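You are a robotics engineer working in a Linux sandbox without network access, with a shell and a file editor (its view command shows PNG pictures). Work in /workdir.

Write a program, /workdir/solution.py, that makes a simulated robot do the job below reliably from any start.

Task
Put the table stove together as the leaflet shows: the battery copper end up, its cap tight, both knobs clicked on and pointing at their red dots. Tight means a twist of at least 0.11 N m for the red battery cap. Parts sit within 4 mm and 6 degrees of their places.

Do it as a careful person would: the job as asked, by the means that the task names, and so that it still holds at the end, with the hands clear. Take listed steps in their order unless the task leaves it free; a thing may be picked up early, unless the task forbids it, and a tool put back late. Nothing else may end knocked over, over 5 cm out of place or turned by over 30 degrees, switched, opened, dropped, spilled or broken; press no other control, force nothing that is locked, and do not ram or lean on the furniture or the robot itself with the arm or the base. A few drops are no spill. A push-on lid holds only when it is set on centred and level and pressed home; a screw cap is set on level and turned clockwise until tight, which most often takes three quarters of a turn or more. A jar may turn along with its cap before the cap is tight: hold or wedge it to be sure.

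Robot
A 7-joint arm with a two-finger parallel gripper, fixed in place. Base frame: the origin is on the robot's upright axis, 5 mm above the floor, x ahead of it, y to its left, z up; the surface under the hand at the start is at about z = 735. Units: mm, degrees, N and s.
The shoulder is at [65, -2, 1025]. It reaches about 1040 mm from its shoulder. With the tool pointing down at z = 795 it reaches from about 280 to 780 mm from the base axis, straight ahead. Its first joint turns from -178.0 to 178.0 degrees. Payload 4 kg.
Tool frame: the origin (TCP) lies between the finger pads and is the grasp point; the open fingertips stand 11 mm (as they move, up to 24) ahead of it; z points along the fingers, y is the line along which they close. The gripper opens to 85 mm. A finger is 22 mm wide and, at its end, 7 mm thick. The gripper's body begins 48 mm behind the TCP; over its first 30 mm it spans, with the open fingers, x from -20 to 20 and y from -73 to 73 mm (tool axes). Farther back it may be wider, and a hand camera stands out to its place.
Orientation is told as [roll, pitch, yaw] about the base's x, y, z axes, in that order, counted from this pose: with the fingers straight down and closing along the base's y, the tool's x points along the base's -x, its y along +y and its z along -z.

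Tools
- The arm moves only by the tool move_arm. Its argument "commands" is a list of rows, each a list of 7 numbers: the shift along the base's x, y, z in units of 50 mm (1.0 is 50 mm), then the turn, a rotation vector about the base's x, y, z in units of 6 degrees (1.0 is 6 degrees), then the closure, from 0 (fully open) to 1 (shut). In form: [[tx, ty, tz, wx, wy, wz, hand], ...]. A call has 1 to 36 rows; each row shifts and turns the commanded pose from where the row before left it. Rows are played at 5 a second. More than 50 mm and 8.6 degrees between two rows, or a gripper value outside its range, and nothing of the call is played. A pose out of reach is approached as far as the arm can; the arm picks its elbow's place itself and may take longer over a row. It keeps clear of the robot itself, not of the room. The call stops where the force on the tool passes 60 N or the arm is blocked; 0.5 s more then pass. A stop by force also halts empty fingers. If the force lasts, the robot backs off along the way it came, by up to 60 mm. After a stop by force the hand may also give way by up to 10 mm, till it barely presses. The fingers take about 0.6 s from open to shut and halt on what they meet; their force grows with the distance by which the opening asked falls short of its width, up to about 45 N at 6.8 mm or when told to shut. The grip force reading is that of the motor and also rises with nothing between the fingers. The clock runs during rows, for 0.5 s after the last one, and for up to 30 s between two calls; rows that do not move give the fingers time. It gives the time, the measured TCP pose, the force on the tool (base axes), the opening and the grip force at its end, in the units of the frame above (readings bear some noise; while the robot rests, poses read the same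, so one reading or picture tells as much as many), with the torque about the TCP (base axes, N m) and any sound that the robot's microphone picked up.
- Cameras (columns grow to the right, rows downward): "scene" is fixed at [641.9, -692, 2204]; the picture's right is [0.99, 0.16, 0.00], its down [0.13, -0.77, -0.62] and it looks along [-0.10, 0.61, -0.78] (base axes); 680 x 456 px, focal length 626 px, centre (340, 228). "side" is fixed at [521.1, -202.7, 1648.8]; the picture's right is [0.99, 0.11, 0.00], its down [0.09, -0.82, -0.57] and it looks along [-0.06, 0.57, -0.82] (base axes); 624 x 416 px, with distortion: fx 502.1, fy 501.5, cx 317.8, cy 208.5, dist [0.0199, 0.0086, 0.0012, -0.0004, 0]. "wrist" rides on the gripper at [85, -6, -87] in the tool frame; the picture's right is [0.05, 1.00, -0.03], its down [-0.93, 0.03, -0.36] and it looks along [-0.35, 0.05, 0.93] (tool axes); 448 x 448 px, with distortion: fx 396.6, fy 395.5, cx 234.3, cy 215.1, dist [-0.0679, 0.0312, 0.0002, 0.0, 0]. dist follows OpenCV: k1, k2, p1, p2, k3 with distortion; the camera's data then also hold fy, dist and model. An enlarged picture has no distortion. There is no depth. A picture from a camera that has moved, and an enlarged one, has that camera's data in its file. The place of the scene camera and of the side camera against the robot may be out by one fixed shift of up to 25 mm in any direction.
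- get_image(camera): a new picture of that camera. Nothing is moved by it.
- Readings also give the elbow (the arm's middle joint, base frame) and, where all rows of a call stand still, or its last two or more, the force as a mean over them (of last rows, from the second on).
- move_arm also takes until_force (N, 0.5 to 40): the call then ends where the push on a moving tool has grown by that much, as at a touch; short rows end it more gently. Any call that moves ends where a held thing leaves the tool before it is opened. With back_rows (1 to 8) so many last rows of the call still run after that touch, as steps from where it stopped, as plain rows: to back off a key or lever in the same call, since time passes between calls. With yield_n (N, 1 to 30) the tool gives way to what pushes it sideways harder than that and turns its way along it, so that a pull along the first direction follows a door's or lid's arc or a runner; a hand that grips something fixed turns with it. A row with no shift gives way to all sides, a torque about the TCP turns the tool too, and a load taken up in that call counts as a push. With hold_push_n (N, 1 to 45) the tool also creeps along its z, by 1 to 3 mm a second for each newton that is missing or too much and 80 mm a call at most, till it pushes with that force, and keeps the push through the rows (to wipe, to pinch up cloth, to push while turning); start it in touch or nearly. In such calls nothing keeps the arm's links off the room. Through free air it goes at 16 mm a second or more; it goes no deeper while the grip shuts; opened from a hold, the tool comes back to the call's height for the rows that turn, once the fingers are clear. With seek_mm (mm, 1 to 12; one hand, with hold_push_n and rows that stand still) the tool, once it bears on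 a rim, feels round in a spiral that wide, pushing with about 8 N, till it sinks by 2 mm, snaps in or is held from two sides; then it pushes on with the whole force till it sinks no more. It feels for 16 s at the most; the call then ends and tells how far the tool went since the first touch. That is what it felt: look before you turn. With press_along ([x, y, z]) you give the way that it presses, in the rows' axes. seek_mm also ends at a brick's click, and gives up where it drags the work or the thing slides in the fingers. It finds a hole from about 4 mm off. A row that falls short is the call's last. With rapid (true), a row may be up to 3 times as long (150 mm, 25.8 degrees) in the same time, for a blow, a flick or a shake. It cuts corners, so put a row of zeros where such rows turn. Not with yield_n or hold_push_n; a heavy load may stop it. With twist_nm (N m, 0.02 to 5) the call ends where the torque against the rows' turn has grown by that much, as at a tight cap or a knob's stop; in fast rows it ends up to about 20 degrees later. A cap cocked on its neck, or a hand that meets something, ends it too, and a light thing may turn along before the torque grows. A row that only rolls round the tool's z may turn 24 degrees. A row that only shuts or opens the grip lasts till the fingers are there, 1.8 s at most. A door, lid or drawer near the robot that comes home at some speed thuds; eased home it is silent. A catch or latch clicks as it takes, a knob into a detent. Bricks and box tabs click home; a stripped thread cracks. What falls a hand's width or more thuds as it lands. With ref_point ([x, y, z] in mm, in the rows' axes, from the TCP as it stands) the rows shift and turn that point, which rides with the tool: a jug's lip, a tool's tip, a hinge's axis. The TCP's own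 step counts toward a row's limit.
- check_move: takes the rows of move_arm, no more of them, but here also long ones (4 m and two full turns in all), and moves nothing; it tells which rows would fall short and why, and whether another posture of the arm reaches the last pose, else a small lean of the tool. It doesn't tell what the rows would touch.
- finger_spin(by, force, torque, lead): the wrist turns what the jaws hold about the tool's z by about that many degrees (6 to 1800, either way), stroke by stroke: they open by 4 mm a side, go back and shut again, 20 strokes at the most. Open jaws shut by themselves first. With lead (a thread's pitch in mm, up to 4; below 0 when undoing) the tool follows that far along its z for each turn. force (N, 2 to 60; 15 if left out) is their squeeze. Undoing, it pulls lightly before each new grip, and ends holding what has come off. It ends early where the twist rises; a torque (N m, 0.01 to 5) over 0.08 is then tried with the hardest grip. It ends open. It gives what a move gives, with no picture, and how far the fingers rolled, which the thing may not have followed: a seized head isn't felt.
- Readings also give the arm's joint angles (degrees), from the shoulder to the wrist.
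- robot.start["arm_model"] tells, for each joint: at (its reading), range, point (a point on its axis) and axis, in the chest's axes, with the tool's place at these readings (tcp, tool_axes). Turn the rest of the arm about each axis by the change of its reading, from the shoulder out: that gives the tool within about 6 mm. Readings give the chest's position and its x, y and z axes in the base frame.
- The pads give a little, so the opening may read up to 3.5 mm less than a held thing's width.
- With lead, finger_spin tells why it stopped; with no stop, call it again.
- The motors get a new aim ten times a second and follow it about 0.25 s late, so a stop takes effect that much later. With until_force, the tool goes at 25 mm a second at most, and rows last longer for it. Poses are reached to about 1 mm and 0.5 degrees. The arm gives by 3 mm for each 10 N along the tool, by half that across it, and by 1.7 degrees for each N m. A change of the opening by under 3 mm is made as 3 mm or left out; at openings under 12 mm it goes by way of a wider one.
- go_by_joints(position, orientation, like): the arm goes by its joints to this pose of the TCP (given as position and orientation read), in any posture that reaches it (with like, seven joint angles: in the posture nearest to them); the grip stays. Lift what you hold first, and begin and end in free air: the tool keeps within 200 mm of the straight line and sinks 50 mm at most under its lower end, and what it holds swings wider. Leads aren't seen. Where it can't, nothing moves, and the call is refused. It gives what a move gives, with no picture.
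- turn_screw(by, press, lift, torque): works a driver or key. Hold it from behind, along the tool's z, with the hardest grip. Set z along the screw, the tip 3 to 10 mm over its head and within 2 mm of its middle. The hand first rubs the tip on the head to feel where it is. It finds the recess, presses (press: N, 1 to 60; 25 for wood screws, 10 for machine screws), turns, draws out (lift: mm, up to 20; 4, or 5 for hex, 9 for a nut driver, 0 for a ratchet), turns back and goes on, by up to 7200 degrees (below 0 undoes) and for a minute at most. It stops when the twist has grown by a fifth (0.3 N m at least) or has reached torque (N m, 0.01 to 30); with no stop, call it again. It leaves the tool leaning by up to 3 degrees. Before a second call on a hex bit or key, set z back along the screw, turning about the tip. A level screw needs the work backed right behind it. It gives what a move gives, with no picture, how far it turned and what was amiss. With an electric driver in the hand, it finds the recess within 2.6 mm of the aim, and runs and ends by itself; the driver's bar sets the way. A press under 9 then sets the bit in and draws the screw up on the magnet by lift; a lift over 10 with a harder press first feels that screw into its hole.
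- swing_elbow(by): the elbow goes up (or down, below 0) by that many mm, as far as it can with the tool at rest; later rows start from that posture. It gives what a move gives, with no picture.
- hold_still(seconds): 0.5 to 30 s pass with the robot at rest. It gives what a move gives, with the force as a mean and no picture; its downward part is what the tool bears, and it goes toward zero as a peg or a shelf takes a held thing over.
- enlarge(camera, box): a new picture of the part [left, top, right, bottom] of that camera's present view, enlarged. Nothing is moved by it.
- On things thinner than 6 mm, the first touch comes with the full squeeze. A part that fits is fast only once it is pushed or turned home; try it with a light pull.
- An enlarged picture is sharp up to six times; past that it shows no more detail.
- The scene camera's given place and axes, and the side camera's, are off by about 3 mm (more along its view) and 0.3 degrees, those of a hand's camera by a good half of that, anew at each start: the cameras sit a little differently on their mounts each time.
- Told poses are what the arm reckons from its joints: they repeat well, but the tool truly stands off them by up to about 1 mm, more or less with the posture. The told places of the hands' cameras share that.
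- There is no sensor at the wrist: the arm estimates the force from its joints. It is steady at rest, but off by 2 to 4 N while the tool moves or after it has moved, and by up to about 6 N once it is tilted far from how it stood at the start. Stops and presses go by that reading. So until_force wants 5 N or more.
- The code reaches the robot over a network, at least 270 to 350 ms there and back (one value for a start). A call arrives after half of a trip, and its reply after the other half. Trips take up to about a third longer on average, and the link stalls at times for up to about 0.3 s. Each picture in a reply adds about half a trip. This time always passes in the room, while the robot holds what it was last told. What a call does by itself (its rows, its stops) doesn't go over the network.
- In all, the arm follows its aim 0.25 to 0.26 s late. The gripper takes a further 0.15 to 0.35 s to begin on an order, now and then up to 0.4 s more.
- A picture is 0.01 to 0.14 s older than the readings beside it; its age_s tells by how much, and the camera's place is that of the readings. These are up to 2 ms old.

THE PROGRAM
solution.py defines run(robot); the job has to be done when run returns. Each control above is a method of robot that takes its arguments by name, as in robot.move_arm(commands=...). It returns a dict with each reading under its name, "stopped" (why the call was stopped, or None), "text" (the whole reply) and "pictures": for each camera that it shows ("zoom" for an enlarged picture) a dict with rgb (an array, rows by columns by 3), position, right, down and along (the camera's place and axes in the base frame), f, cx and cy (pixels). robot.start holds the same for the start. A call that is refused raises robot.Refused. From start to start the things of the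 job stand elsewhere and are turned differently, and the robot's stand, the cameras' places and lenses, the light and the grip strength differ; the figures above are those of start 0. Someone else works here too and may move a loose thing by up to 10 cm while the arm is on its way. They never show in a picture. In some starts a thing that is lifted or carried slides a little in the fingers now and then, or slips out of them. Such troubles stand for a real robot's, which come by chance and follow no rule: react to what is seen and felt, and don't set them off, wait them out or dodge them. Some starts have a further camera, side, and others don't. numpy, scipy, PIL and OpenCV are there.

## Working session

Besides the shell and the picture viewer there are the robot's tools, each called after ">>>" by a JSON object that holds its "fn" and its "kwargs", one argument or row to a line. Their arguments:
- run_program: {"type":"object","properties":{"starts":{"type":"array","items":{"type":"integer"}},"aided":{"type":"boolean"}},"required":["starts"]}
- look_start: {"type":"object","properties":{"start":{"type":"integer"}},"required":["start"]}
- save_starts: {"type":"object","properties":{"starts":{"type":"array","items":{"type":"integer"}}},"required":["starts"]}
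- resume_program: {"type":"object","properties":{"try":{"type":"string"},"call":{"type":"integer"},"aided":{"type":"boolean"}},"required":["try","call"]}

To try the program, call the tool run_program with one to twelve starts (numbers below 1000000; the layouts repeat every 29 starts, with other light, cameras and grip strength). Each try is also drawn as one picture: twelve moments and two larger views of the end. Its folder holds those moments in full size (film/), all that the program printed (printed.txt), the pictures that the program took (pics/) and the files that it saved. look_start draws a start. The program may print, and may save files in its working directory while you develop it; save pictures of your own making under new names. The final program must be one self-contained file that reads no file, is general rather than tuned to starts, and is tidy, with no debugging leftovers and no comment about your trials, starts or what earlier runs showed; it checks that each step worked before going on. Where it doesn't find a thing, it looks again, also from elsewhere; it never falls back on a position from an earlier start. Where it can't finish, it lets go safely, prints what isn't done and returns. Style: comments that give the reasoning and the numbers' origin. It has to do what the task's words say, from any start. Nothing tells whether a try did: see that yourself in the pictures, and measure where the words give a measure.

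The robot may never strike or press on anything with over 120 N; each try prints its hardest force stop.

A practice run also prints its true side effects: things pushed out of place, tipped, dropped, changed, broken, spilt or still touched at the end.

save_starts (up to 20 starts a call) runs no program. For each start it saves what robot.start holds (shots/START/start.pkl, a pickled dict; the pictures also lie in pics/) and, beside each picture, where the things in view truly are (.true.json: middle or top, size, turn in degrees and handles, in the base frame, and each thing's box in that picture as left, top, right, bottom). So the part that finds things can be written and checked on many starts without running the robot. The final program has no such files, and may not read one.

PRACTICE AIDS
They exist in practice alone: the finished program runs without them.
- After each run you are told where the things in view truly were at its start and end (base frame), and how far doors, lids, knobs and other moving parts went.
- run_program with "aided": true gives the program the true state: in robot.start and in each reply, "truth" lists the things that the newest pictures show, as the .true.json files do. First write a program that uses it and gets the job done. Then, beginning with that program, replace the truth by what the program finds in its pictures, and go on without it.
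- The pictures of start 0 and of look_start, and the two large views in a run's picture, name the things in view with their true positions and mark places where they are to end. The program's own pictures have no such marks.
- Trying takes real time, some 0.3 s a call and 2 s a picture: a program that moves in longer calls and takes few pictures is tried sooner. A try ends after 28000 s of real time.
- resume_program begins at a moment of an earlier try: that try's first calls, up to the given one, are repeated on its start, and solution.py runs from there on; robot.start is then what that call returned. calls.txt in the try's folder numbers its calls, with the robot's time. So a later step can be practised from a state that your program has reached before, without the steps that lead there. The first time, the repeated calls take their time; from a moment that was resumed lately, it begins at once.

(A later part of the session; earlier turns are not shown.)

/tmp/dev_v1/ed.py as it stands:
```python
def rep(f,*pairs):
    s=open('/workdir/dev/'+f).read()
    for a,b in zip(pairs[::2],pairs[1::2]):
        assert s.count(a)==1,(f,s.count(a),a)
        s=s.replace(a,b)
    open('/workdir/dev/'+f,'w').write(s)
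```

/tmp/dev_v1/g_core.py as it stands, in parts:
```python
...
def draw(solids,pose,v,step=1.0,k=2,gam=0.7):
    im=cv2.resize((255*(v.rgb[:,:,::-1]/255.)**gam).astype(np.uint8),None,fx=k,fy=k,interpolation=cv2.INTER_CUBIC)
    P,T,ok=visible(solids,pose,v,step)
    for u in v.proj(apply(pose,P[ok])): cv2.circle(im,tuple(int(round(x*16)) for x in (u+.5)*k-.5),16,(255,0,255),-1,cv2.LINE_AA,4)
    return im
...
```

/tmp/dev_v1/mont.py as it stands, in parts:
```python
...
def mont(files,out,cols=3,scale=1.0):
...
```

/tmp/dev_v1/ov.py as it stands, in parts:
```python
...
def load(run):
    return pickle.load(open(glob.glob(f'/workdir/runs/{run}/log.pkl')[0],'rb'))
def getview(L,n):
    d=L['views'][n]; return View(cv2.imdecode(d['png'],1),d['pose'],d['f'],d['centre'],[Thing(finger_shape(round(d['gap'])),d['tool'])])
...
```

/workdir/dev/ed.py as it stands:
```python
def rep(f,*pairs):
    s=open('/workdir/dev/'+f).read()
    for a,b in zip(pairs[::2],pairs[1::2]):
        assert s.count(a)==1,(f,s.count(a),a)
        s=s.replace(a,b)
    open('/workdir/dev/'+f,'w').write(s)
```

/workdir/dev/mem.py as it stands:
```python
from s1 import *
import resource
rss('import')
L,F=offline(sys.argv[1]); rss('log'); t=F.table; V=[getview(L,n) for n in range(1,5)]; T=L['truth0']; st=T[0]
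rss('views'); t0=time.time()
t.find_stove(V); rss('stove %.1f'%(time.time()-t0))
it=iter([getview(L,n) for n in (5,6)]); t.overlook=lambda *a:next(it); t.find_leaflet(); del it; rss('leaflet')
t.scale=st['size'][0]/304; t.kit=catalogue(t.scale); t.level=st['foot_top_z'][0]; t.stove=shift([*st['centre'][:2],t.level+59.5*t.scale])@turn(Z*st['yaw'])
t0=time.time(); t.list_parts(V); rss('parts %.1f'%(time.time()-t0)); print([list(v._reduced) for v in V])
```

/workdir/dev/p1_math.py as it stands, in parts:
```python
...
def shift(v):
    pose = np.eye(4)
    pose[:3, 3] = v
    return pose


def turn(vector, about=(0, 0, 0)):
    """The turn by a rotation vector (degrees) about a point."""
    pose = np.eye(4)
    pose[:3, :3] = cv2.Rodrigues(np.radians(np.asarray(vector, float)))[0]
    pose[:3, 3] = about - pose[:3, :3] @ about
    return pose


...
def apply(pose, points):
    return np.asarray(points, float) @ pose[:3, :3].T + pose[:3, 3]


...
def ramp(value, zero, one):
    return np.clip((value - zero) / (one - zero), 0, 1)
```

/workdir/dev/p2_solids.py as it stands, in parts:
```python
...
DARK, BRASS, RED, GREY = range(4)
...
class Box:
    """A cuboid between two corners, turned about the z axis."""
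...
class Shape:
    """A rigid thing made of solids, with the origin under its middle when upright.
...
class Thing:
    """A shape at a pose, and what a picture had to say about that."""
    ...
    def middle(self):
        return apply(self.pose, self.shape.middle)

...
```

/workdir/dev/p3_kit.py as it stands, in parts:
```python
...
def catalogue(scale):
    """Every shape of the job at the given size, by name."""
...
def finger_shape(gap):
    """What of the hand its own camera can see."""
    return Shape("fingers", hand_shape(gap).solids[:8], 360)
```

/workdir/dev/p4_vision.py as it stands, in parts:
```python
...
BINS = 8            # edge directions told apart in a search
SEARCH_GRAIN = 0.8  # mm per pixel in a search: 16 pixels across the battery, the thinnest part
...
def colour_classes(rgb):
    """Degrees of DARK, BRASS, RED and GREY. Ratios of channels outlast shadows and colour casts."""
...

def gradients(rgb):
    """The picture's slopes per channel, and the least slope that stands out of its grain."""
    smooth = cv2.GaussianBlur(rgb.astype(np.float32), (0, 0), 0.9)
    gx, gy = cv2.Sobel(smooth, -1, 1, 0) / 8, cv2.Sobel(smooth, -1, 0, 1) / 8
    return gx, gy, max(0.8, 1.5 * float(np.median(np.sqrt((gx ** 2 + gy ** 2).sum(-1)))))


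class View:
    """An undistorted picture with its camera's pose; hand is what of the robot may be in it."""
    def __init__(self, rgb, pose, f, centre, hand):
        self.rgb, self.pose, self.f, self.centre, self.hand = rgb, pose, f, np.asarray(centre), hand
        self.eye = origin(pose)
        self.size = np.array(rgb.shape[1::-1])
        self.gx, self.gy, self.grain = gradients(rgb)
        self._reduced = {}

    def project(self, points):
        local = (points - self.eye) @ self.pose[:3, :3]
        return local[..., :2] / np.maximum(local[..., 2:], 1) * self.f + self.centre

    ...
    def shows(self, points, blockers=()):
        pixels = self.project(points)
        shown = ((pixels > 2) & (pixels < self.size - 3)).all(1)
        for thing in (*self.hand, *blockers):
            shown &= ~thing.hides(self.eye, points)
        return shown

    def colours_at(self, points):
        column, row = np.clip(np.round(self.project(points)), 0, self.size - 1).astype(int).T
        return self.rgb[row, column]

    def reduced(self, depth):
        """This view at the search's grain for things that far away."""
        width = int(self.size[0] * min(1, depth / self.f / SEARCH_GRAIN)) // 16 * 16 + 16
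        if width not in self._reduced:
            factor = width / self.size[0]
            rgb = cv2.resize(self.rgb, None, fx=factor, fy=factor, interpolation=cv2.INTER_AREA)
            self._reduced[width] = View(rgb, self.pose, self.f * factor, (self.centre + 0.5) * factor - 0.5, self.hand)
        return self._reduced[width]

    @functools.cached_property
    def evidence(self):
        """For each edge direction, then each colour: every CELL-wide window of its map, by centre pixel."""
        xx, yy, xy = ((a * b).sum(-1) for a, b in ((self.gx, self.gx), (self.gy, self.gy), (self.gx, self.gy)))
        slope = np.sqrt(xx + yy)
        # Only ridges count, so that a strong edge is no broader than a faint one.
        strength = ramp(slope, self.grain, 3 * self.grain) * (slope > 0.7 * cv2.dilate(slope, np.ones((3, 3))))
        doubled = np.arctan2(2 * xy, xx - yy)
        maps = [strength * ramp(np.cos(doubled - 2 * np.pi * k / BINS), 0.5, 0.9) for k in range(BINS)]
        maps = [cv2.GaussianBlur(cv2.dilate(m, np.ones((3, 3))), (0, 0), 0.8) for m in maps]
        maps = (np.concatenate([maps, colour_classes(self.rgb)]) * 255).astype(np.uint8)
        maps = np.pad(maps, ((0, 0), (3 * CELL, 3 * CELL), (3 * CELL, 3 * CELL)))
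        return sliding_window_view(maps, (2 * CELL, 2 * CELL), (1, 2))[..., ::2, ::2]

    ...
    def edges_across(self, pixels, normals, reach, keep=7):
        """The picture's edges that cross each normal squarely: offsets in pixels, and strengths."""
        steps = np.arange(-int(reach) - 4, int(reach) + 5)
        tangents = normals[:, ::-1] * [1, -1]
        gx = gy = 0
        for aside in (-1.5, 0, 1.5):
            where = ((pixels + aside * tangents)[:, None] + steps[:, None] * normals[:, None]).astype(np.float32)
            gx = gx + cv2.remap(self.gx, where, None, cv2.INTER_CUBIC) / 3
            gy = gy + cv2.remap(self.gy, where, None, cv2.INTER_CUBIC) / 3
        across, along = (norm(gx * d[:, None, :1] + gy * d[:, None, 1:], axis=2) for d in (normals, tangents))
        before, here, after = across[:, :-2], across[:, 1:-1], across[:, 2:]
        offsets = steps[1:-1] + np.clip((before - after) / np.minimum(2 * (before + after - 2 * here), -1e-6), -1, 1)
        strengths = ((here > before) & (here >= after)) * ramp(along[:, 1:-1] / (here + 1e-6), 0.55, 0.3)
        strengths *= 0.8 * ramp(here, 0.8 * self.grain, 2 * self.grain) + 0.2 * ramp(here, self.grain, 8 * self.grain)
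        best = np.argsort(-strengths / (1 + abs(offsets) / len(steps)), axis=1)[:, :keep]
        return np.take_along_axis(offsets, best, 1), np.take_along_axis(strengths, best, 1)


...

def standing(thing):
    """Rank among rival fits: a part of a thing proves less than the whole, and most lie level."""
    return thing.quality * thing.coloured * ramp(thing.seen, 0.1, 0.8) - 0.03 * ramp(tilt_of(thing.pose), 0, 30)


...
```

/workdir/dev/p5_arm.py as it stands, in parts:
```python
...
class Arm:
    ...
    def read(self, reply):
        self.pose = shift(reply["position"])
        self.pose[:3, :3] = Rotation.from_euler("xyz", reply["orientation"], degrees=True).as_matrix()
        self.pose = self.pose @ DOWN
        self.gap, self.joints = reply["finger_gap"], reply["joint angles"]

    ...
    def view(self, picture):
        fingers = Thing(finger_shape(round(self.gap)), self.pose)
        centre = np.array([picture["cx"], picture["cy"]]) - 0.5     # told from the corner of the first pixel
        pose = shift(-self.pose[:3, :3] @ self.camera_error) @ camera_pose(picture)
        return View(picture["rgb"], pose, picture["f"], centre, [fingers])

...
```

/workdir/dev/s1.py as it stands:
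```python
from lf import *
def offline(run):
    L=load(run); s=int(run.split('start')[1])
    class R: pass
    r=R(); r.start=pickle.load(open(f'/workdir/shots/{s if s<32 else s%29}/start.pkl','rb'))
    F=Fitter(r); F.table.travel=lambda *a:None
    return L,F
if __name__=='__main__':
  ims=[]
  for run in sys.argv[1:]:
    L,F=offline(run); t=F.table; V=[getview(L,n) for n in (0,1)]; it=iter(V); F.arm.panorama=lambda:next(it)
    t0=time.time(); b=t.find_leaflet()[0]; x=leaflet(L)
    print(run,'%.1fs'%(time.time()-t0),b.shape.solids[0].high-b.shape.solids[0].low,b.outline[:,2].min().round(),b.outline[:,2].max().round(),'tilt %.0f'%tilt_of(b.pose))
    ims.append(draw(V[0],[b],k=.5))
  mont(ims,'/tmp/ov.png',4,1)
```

```bash
cd /workdir/dev && export OMP_NUM_THREADS=1 OPENBLAS_NUM_THREADS=1 && cp -r /workdir/dev /tmp/dev_v2 && python3 - <<'EOF'
from ed import rep
rep('p4_vision.py',
'''def gradients(rgb):
    """The picture's slopes per channel, and the least slope that stands out of its grain."""
    smooth = cv2.GaussianBlur(rgb.astype(np.float32), (0, 0), 0.9)''',
'''@functools.lru_cache(maxsize=1)
def gradients(view):
    """The picture's slopes per channel, and the least slope that stands out of its grain."""
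    smooth = cv2.GaussianBlur(view.rgb.astype(np.float32), (0, 0), 0.9)''',
'''        self.gx, self.gy, self.grain = gradients(rgb)
''','',
'''        width = int(self.size[0] * min(1, depth / self.f / SEARCH_GRAIN)) // 16 * 16 + 16
        if width not in self._reduced:
            factor = width / self.size[0]
            rgb = cv2.resize(self.rgb, None, fx=factor, fy=factor, interpolation=cv2.INTER_AREA)
            self._reduced[width] = View(rgb, self.pose, self.f * factor, (self.centre + 0.5) * factor - 0.5, self.hand)
        return self._reduced[width]
''',
'''        factor = round(depth / self.f / SEARCH_GRAIN * 25 + 0.5) / 25
        if factor > 0.9:
            return self
        if factor not in self._reduced:
            rgb = cv2.resize(self.rgb, None, fx=factor, fy=factor, interpolation=cv2.INTER_AREA)
            self._reduced[factor] = View(rgb, self.pose, self.f * factor, (self.centre + 0.5) * factor - 0.5, self.hand)
        return self._reduced[factor]
''',
'''        xx, yy, xy = ((a * b).sum(-1) for a, b in ((self.gx, self.gx), (self.gy, self.gy), (self.gx, self.gy)))
''',
'''        gx, gy, grain = gradients(self)
        xx, yy, xy = ((a * b).sum(-1) for a, b in ((gx, gx), (gy, gy), (gx, gy)))
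''',
'''ramp(slope, self.grain, 3 * self.grain)''','''ramp(slope, grain, 3 * grain)''',
'''        maps = [strength * ramp(np.cos(doubled - 2 * np.pi * k / BINS), 0.5, 0.9) for k in range(BINS)]
        maps = [cv2.GaussianBlur(cv2.dilate(m, np.ones((3, 3))), (0, 0), 0.8) for m in maps]
        maps = (np.concatenate([maps, colour_classes(self.rgb)]) * 255).astype(np.uint8)
''',
'''        maps = (strength * ramp(np.cos(doubled - 2 * np.pi * k / BINS), 0.5, 0.9) for k in range(BINS))
        maps = (cv2.GaussianBlur(cv2.dilate(m, np.ones((3, 3))), (0, 0), 0.8) for m in maps)
        maps = [(255 * m).astype(np.uint8) for m in itertools.chain(maps, colour_classes(self.rgb))]
''',
'''        gx = gy = 0
        for aside in (-1.5, 0, 1.5):
            where = ((pixels + aside * tangents)[:, None] + steps[:, None] * normals[:, None]).astype(np.float32)
            gx = gx + cv2.remap(self.gx, where, None, cv2.INTER_CUBIC) / 3
            gy = gy + cv2.remap(self.gy, where, None, cv2.INTER_CUBIC) / 3
''',
'''        lines = [(pixels + aside * tangents)[:, None] + steps[:, None] * normals[:, None] for aside in (-1.5, 0, 1.5)]
        *slopes, grain = gradients(self)
        gx, gy = (sum(cv2.remap(g, line.astype(np.float32), None, cv2.INTER_CUBIC) for line in lines) / 3
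                  for g in slopes)
''',
'''        strengths *= 0.8 * ramp(here, 0.8 * self.grain, 2 * self.grain) + 0.2 * ramp(here, self.grain, 8 * self.grain)''',
'''        strengths *= 0.8 * ramp(here, 0.8 * grain, 2 * grain) + 0.2 * ramp(here, grain, 8 * grain)''',
'''def standing(thing):''',
'''def straight_edges(view, point, reach):
    """Level edges, at least some 6 cm long, that pass within reach of the point: frames on them with x outwards."""
    offsets = np.arange(5, reach)
    grid = np.stack(np.meshgrid(np.arange(-70, 70, 2), offsets, [0]), -1)[..., [1, 0, 2]].reshape(-1, 3)
    frames = [shift(point) @ turn(side * Z) for side in range(0, 360, 2)]
    steps = []
    for frame in frames:
        colours = view.colours_at(apply(frame, grid)).reshape(len(offsets), -1, 3).astype(float)
        steps.append(abs(np.clip((colours[2:] - colours[:-2]) / 12, -1, 1).mean(1)).max(1))
    best = np.max(steps, axis=1)
    peaks = (best > 0.4) & (best == np.max([np.roll(best, k) for k in range(-15, 16)], axis=0))
    return [frames[k] @ shift(offsets[steps[k].argmax() + 1] * X) for k in np.flatnonzero(peaks)]


def standing(thing):''')
EOF
python3 mem.py 016_start10; cat > b2.py <<'EOF'
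from s1 import *
ims=[]
for run in sys.argv[1:]:
    L=load(run); st=L['truth0'][0]; sc=st['size'][0]/304; kit=catalogue(sc); lev=st['foot_top_z'][0]
    for f in L['fits']:
        if f['tag']=='inspect' and f['q']>.45:
            p=Thing(kit[f['name']],f['pose'])
            if p.foot<lev+5:
                v=getview(L,f['view']-1); t0=time.time()
                E=straight_edges(v,[*p.middle[:2],lev+9.7*sc],p.shape.radius+25); print(run,f['name'],len(E),round(time.time()-t0,2))
                im=draw(v,[],k=.7)
                for e in E: cv2.line(im,*[tuple(int(x) for x in u*.7) for u in v.project(apply(e,[[0,-70,0],[0,70,0]]))],(0,0,255),1,cv2.LINE_AA)
                ims.append(im)
mont(ims,'/tmp/ov.png',5,1)
EOF
python3 b2.py 016_start1 016_start9 016_start5 016_start7 016_start10
```

```text
import 79 peak 78
log 114 peak 114
views 125 peak 125
stove 3.9 207 peak 245
leaflet 237 peak 373
parts 9.3 245 peak 373
[[], [], [], []]
016_start1 large burner head 3 0.04
016_start1 large flame ring 5 0.03
016_start1 knob 3 0.03
016_start9 large burner head 3 0.04
016_start9 small burner head 1 0.03
016_start9 large burner lid 3 0.03
016_start9 pot stand 5 0.05
016_start9 battery 3 0.02
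016_start9 battery cap 2 0.03
016_start9 battery cap 1 0.03
016_start5 small burner head 2 0.03
016_start5 pot stand 3 0.06
016_start5 pot stand 6 0.05
016_start5 knob 1 0.03
016_start10 drip bowl 5 0.05
016_start10 pot stand 4 0.05
```

View /tmp/ov.png

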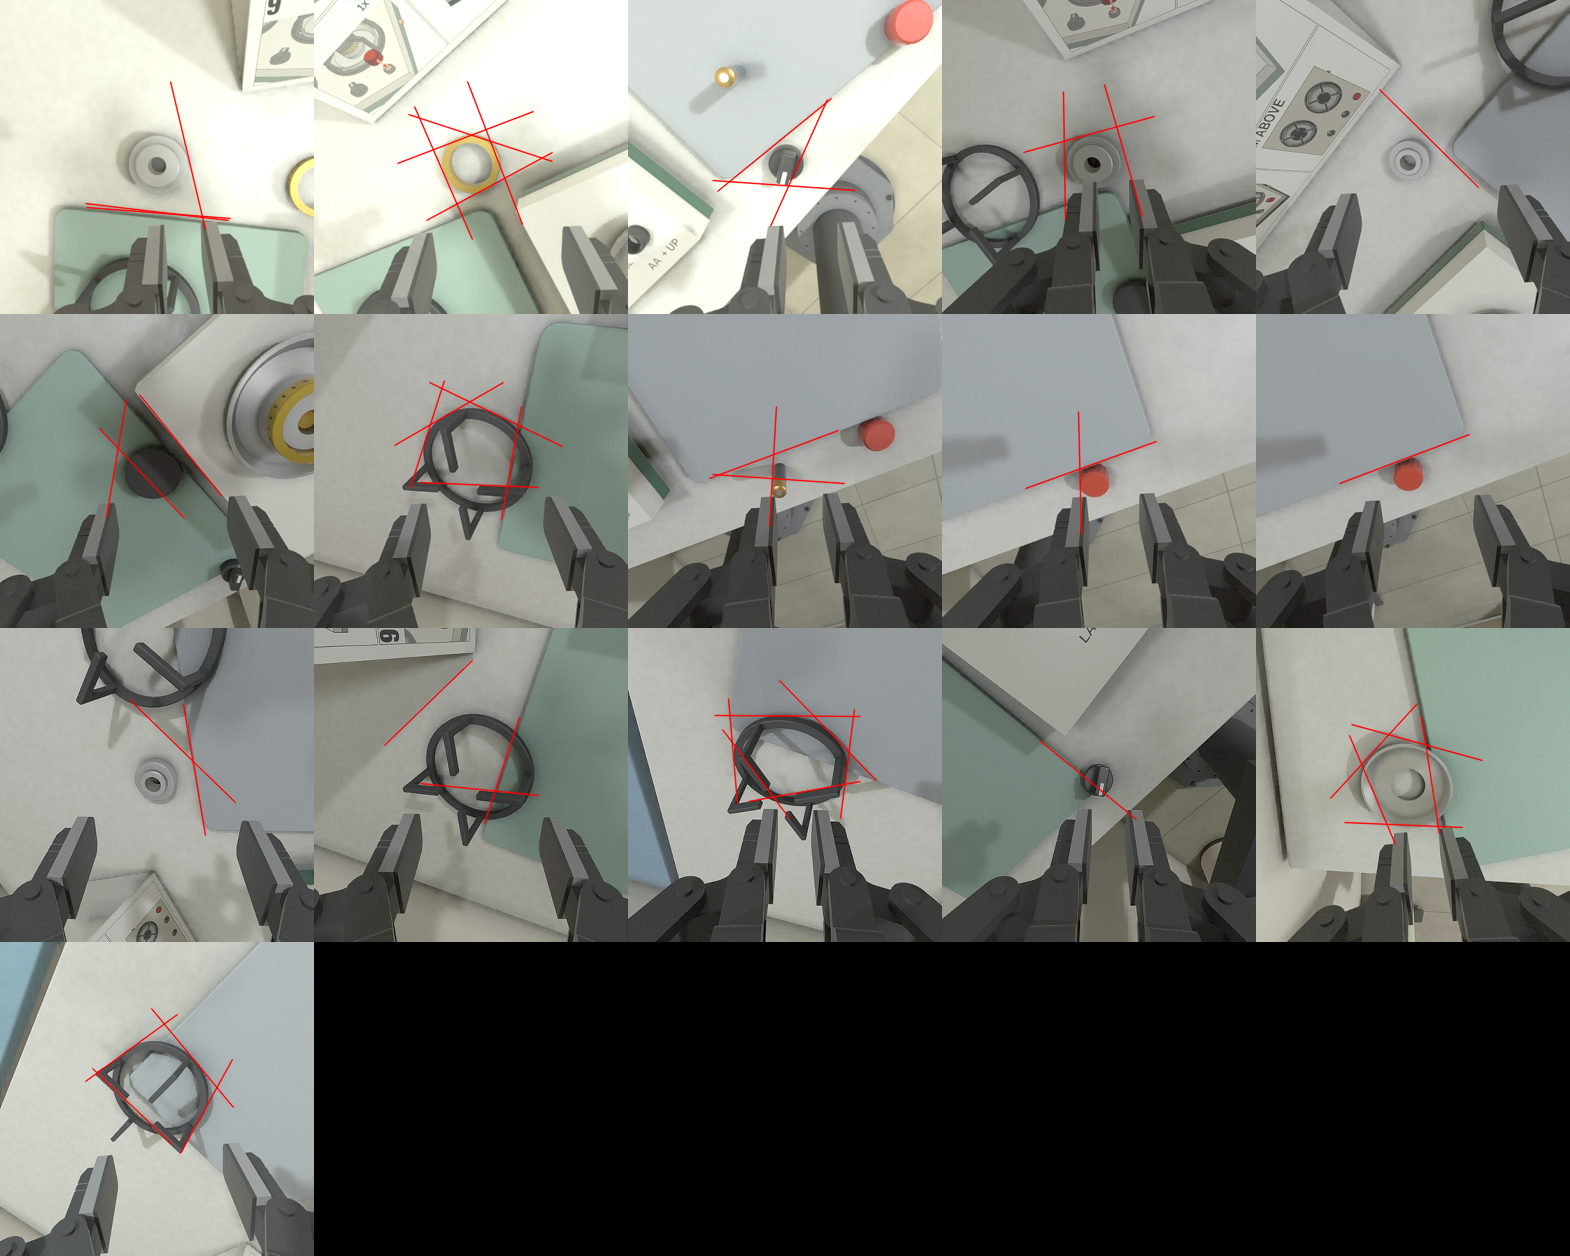

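```bash
cd /workdir/dev && export OMP_NUM_THREADS=1 OPENBLAS_NUM_THREADS=1 && python3 - <<'EOF'
import re
s=open('p4_vision.py').read()
a=s.index('def straight_edges'); b=s.index('def standing')
s=s[:a]+'''def straight_edges(view, thing, z):
    """Long straight edges at that height within a finger's room of the thing: frames on them, x pointing away."""
    offsets = np.arange(5, thing.shape.radius + 25)
    grid = np.stack(np.meshgrid(offsets, np.arange(-70, 70, 2), [0], indexing="ij"), -1).reshape(-1, 3)
    own = ConvexHull(view.project(thing.outline)).equations
    frames = [shift([*thing.middle[:2], z]) @ turn(side * Z) for side in range(0, 360, 2)]
    shares = []
    for points in (apply(frame, grid) for frame in frames):
        colours = view.colours_at(points).reshape(len(offsets), -1, 3).astype(float)
        free = (view.project(points) @ own[:, :2].T + own[:, 2]).max(1).reshape(len(offsets), -1, 1)[1:-1] > 5
        steps = np.clip((colours[2:] - colours[:-2]) / 12, -1, 1)    # 12 grey levels are well over the grain
        shares.append(abs((steps * free).sum(1) / (free.sum(1) + 1)).max(1))
    best = np.max(shares, axis=1)
    peaks = (best > 0.45) & (best == np.max([np.roll(best, k) for k in range(-25, 26)], axis=0))
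    return [frames[k] @ shift(offsets[shares[k].argmax() + 1] * X) for k in np.flatnonzero(peaks)]


'''+s[b:]
open('p4_vision.py','w').write(s)
EOF
sed -i 's/straight_edges(v,\[\*p.middle\[:2\],lev+9.7\*sc\],p.shape.radius+25)/straight_edges(v,p,lev+9.7*sc)/; s/if p.foot<lev+5:/if p.foot<lev+5 and "stand" not in f["name"]:/' b2.py; python3 b2.py 016_start1 016_start9 016_start5 016_start7 016_start10 014_start2 014_start6
```

```text
016_start1 large burner head 3 0.24
016_start1 large flame ring 2 0.12
016_start1 knob 1 0.08
016_start9 large burner head 1 0.13
016_start9 small burner head 0 0.1
016_start9 large burner lid 2 0.12
016_start9 battery 1 0.05
016_start9 battery cap 2 0.08
016_start9 battery cap 1 0.08
016_start5 small burner head 1 0.09
016_start5 knob 1 0.08
016_start10 drip bowl 3 0.22
014_start2 large burner head 3 0.13
014_start2 small burner head 2 0.09
014_start2 large burner lid 2 0.12
014_start2 battery cap 2 0.08
014_start6 small flame ring 0 0.09
```

View /tmp/ov.png

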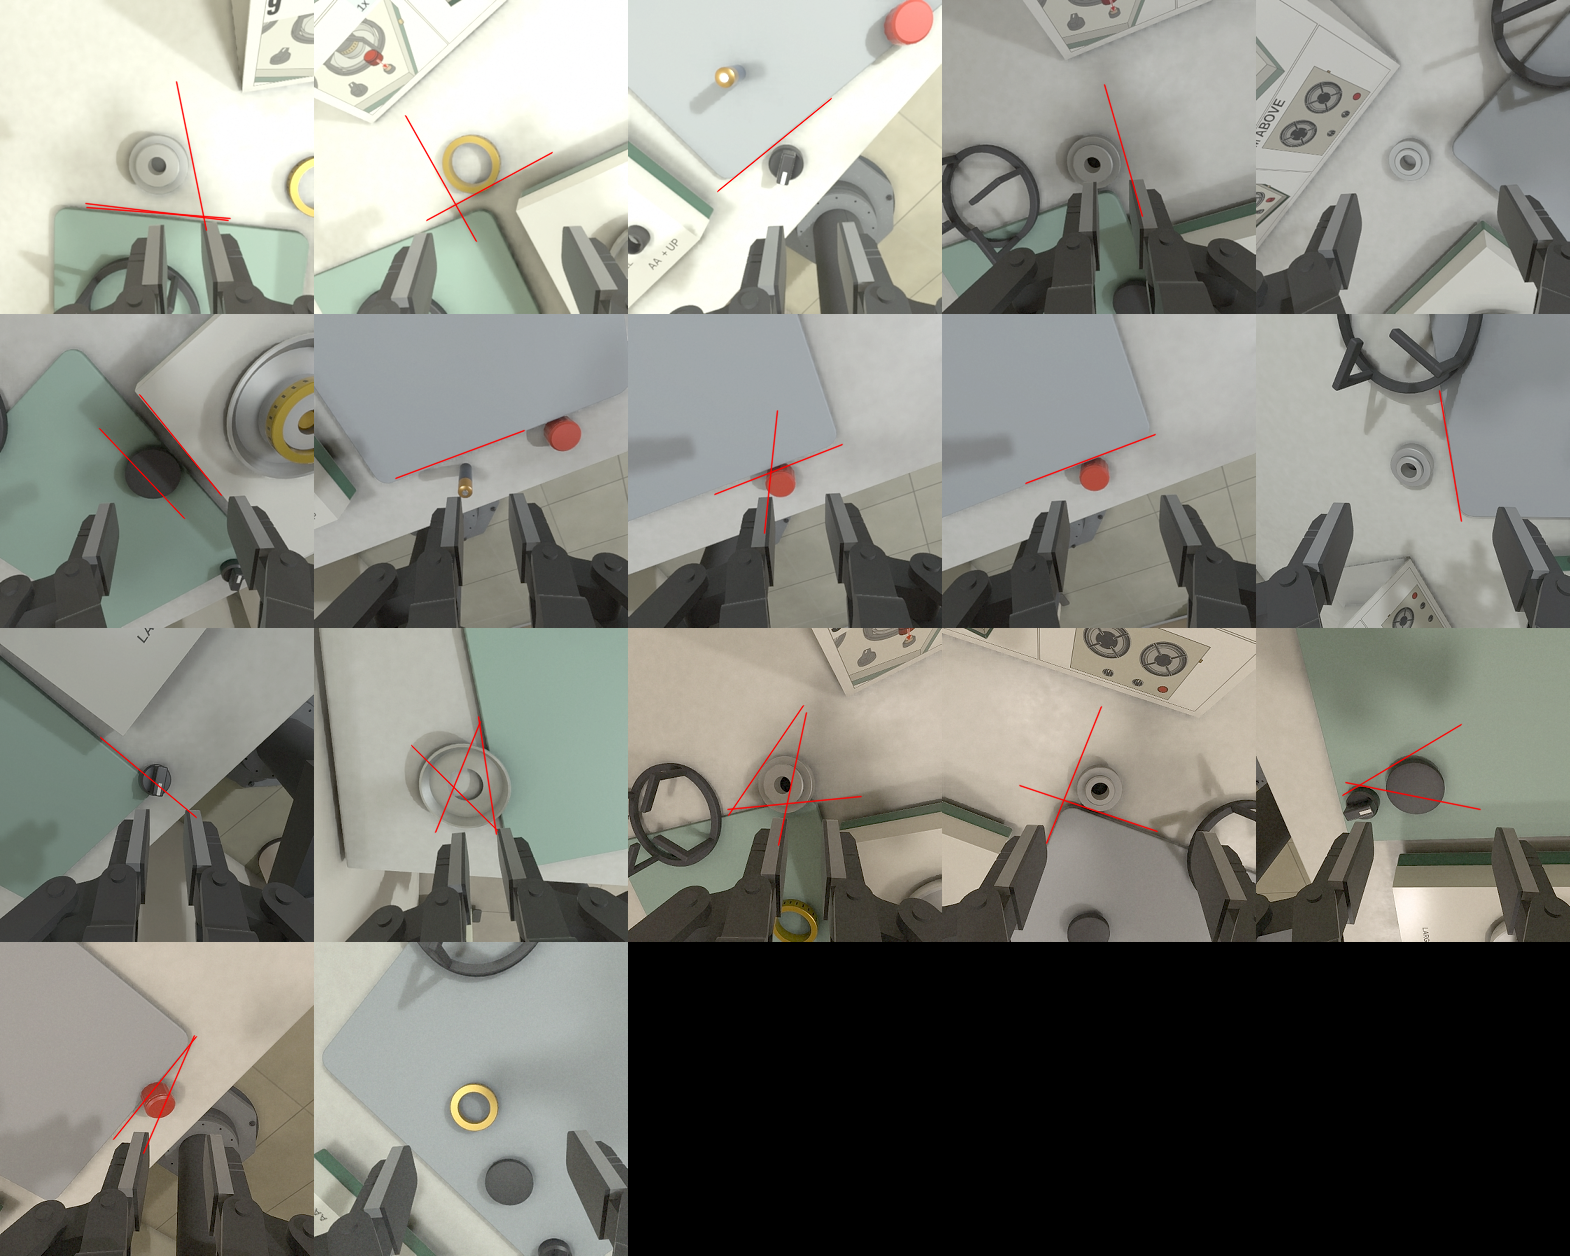

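```bash
cd /workdir/dev && export OMP_NUM_THREADS=1 OPENBLAS_NUM_THREADS=1 && python3 - <<'EOF'
import re
s=open('p4_vision.py').read()
a=s.index('def straight_edges'); b=s.index('def standing')
s=s[:a]+'''def ledge_beside(view, thing, height, others):
    """A slab of that height behind the plainest straight edge within a finger's room of the thing, or None."""
    reach = int(thing.shape.radius) + 25
    top = shift([*thing.middle[:2], thing.foot + height])
    ticks = np.arange(-reach, reach + 1)
    points = apply(top, np.stack(np.meshgrid(ticks, ticks, [0]), -1).reshape(-1, 3))
    ground = points + (points - view.eye) * height / (view.eye[2] - points[0, 2])
    free = cv2.erode(view.shows(ground, [thing, *others]).reshape(len(ticks), -1).astype(np.uint8), np.ones((5, 5)))
    plan = np.where(free[..., None], view.colours_at(points).reshape(*free.shape, 3), np.nan)
    best, ledge = 0.4, None
    for side in range(0, 360, 3):
        turning = cv2.getRotationMatrix2D((reach, reach), side, 1)
        half = cv2.warpAffine(plan, turning, free.shape, borderValue=[np.nan] * 3)[:, reach:]
        # Less the slope on either side, so that soft shadows don't count; 12 grey levels are well over the grain.
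        steps = np.clip((1.5 * (half[:, 4:-2] - half[:, 2:-4]) - 0.5 * (half[:, 6:] - half[:, :-6])) / 12, -1, 1)
        shares = abs(np.nansum(steps, 0) / (np.isfinite(steps).sum(0) + 10)).max(1)
        if shares.max() > best:
            slab = Box(GREY, (shares.argmax() + 3, -reach, -height), (2 * reach, reach, 0), side)
            best, ledge = shares.max(), Thing(Shape("ledge", [slab], 360), top, shares.max())
    return ledge


'''+s[b:]
open('p4_vision.py','w').write(s)
EOF
cat > b2.py <<'EOF'
from s1 import *
ims=[]
for run in sys.argv[1:]:
    L=load(run); st=L['truth0'][0]; sc=st['size'][0]/304; kit=catalogue(sc); lev=st['foot_top_z'][0]
    body=Thing(kit['body'],shift([*st['centre'][:2],lev+59*sc])@turn(Z*st['yaw']))
    for f in L['fits']:
        if f['tag']=='pick' and f['q']>.45:
            p=Thing(kit[f['name']],f['pose'])
            if p.foot<lev+5 and 'stand' not in f['name']:
                v=getview(L,f['view']-2); t0=time.time()
                v.hand=[Thing(finger_shape(round(L['views'][f['view']-2]['gap'])),L['views'][f['view']-2]['tool'])]
                E=ledge_beside(v,p,9.7*sc,[body]); print(run,f['name'],E and E.quality,round(time.time()-t0,2))
                ims.append(draw(v,[E] if E else [],k=.7,step=2,label=False))
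mont(ims,'/tmp/ov.png',5,1)
EOF
python3 b2.py 016_start1 016_start9 016_start5 016_start7 016_start10 014_start2 014_start6
```

```text
016_start1 large burner head 0.7619047619047619 0.04
016_start1 large flame ring 0.6835256993085489 0.04
016_start1 knob 0.8268874595905172 0.02
016_start9 large burner head None 0.04
016_start9 small burner head None 0.03
016_start9 battery 0.6720532226562501 0.02
016_start9 battery cap 0.7142168209876544 0.02
016_start9 battery cap 0.5753505377121912 0.02
016_start5 small burner head 0.8076923076923077 0.03
016_start5 knob 0.46412242542613635 0.03
016_start7 large burner head 0.6875 0.04
016_start10 drip bowl 0.8048464217275944 0.07
014_start2 large burner head 0.4607675589767156 0.04
014_start2 small burner head 0.5786345951140873 0.03
014_start2 battery cap 0.7200129287047957 0.02
014_start6 small burner head 0.8483365197696595 0.03
```

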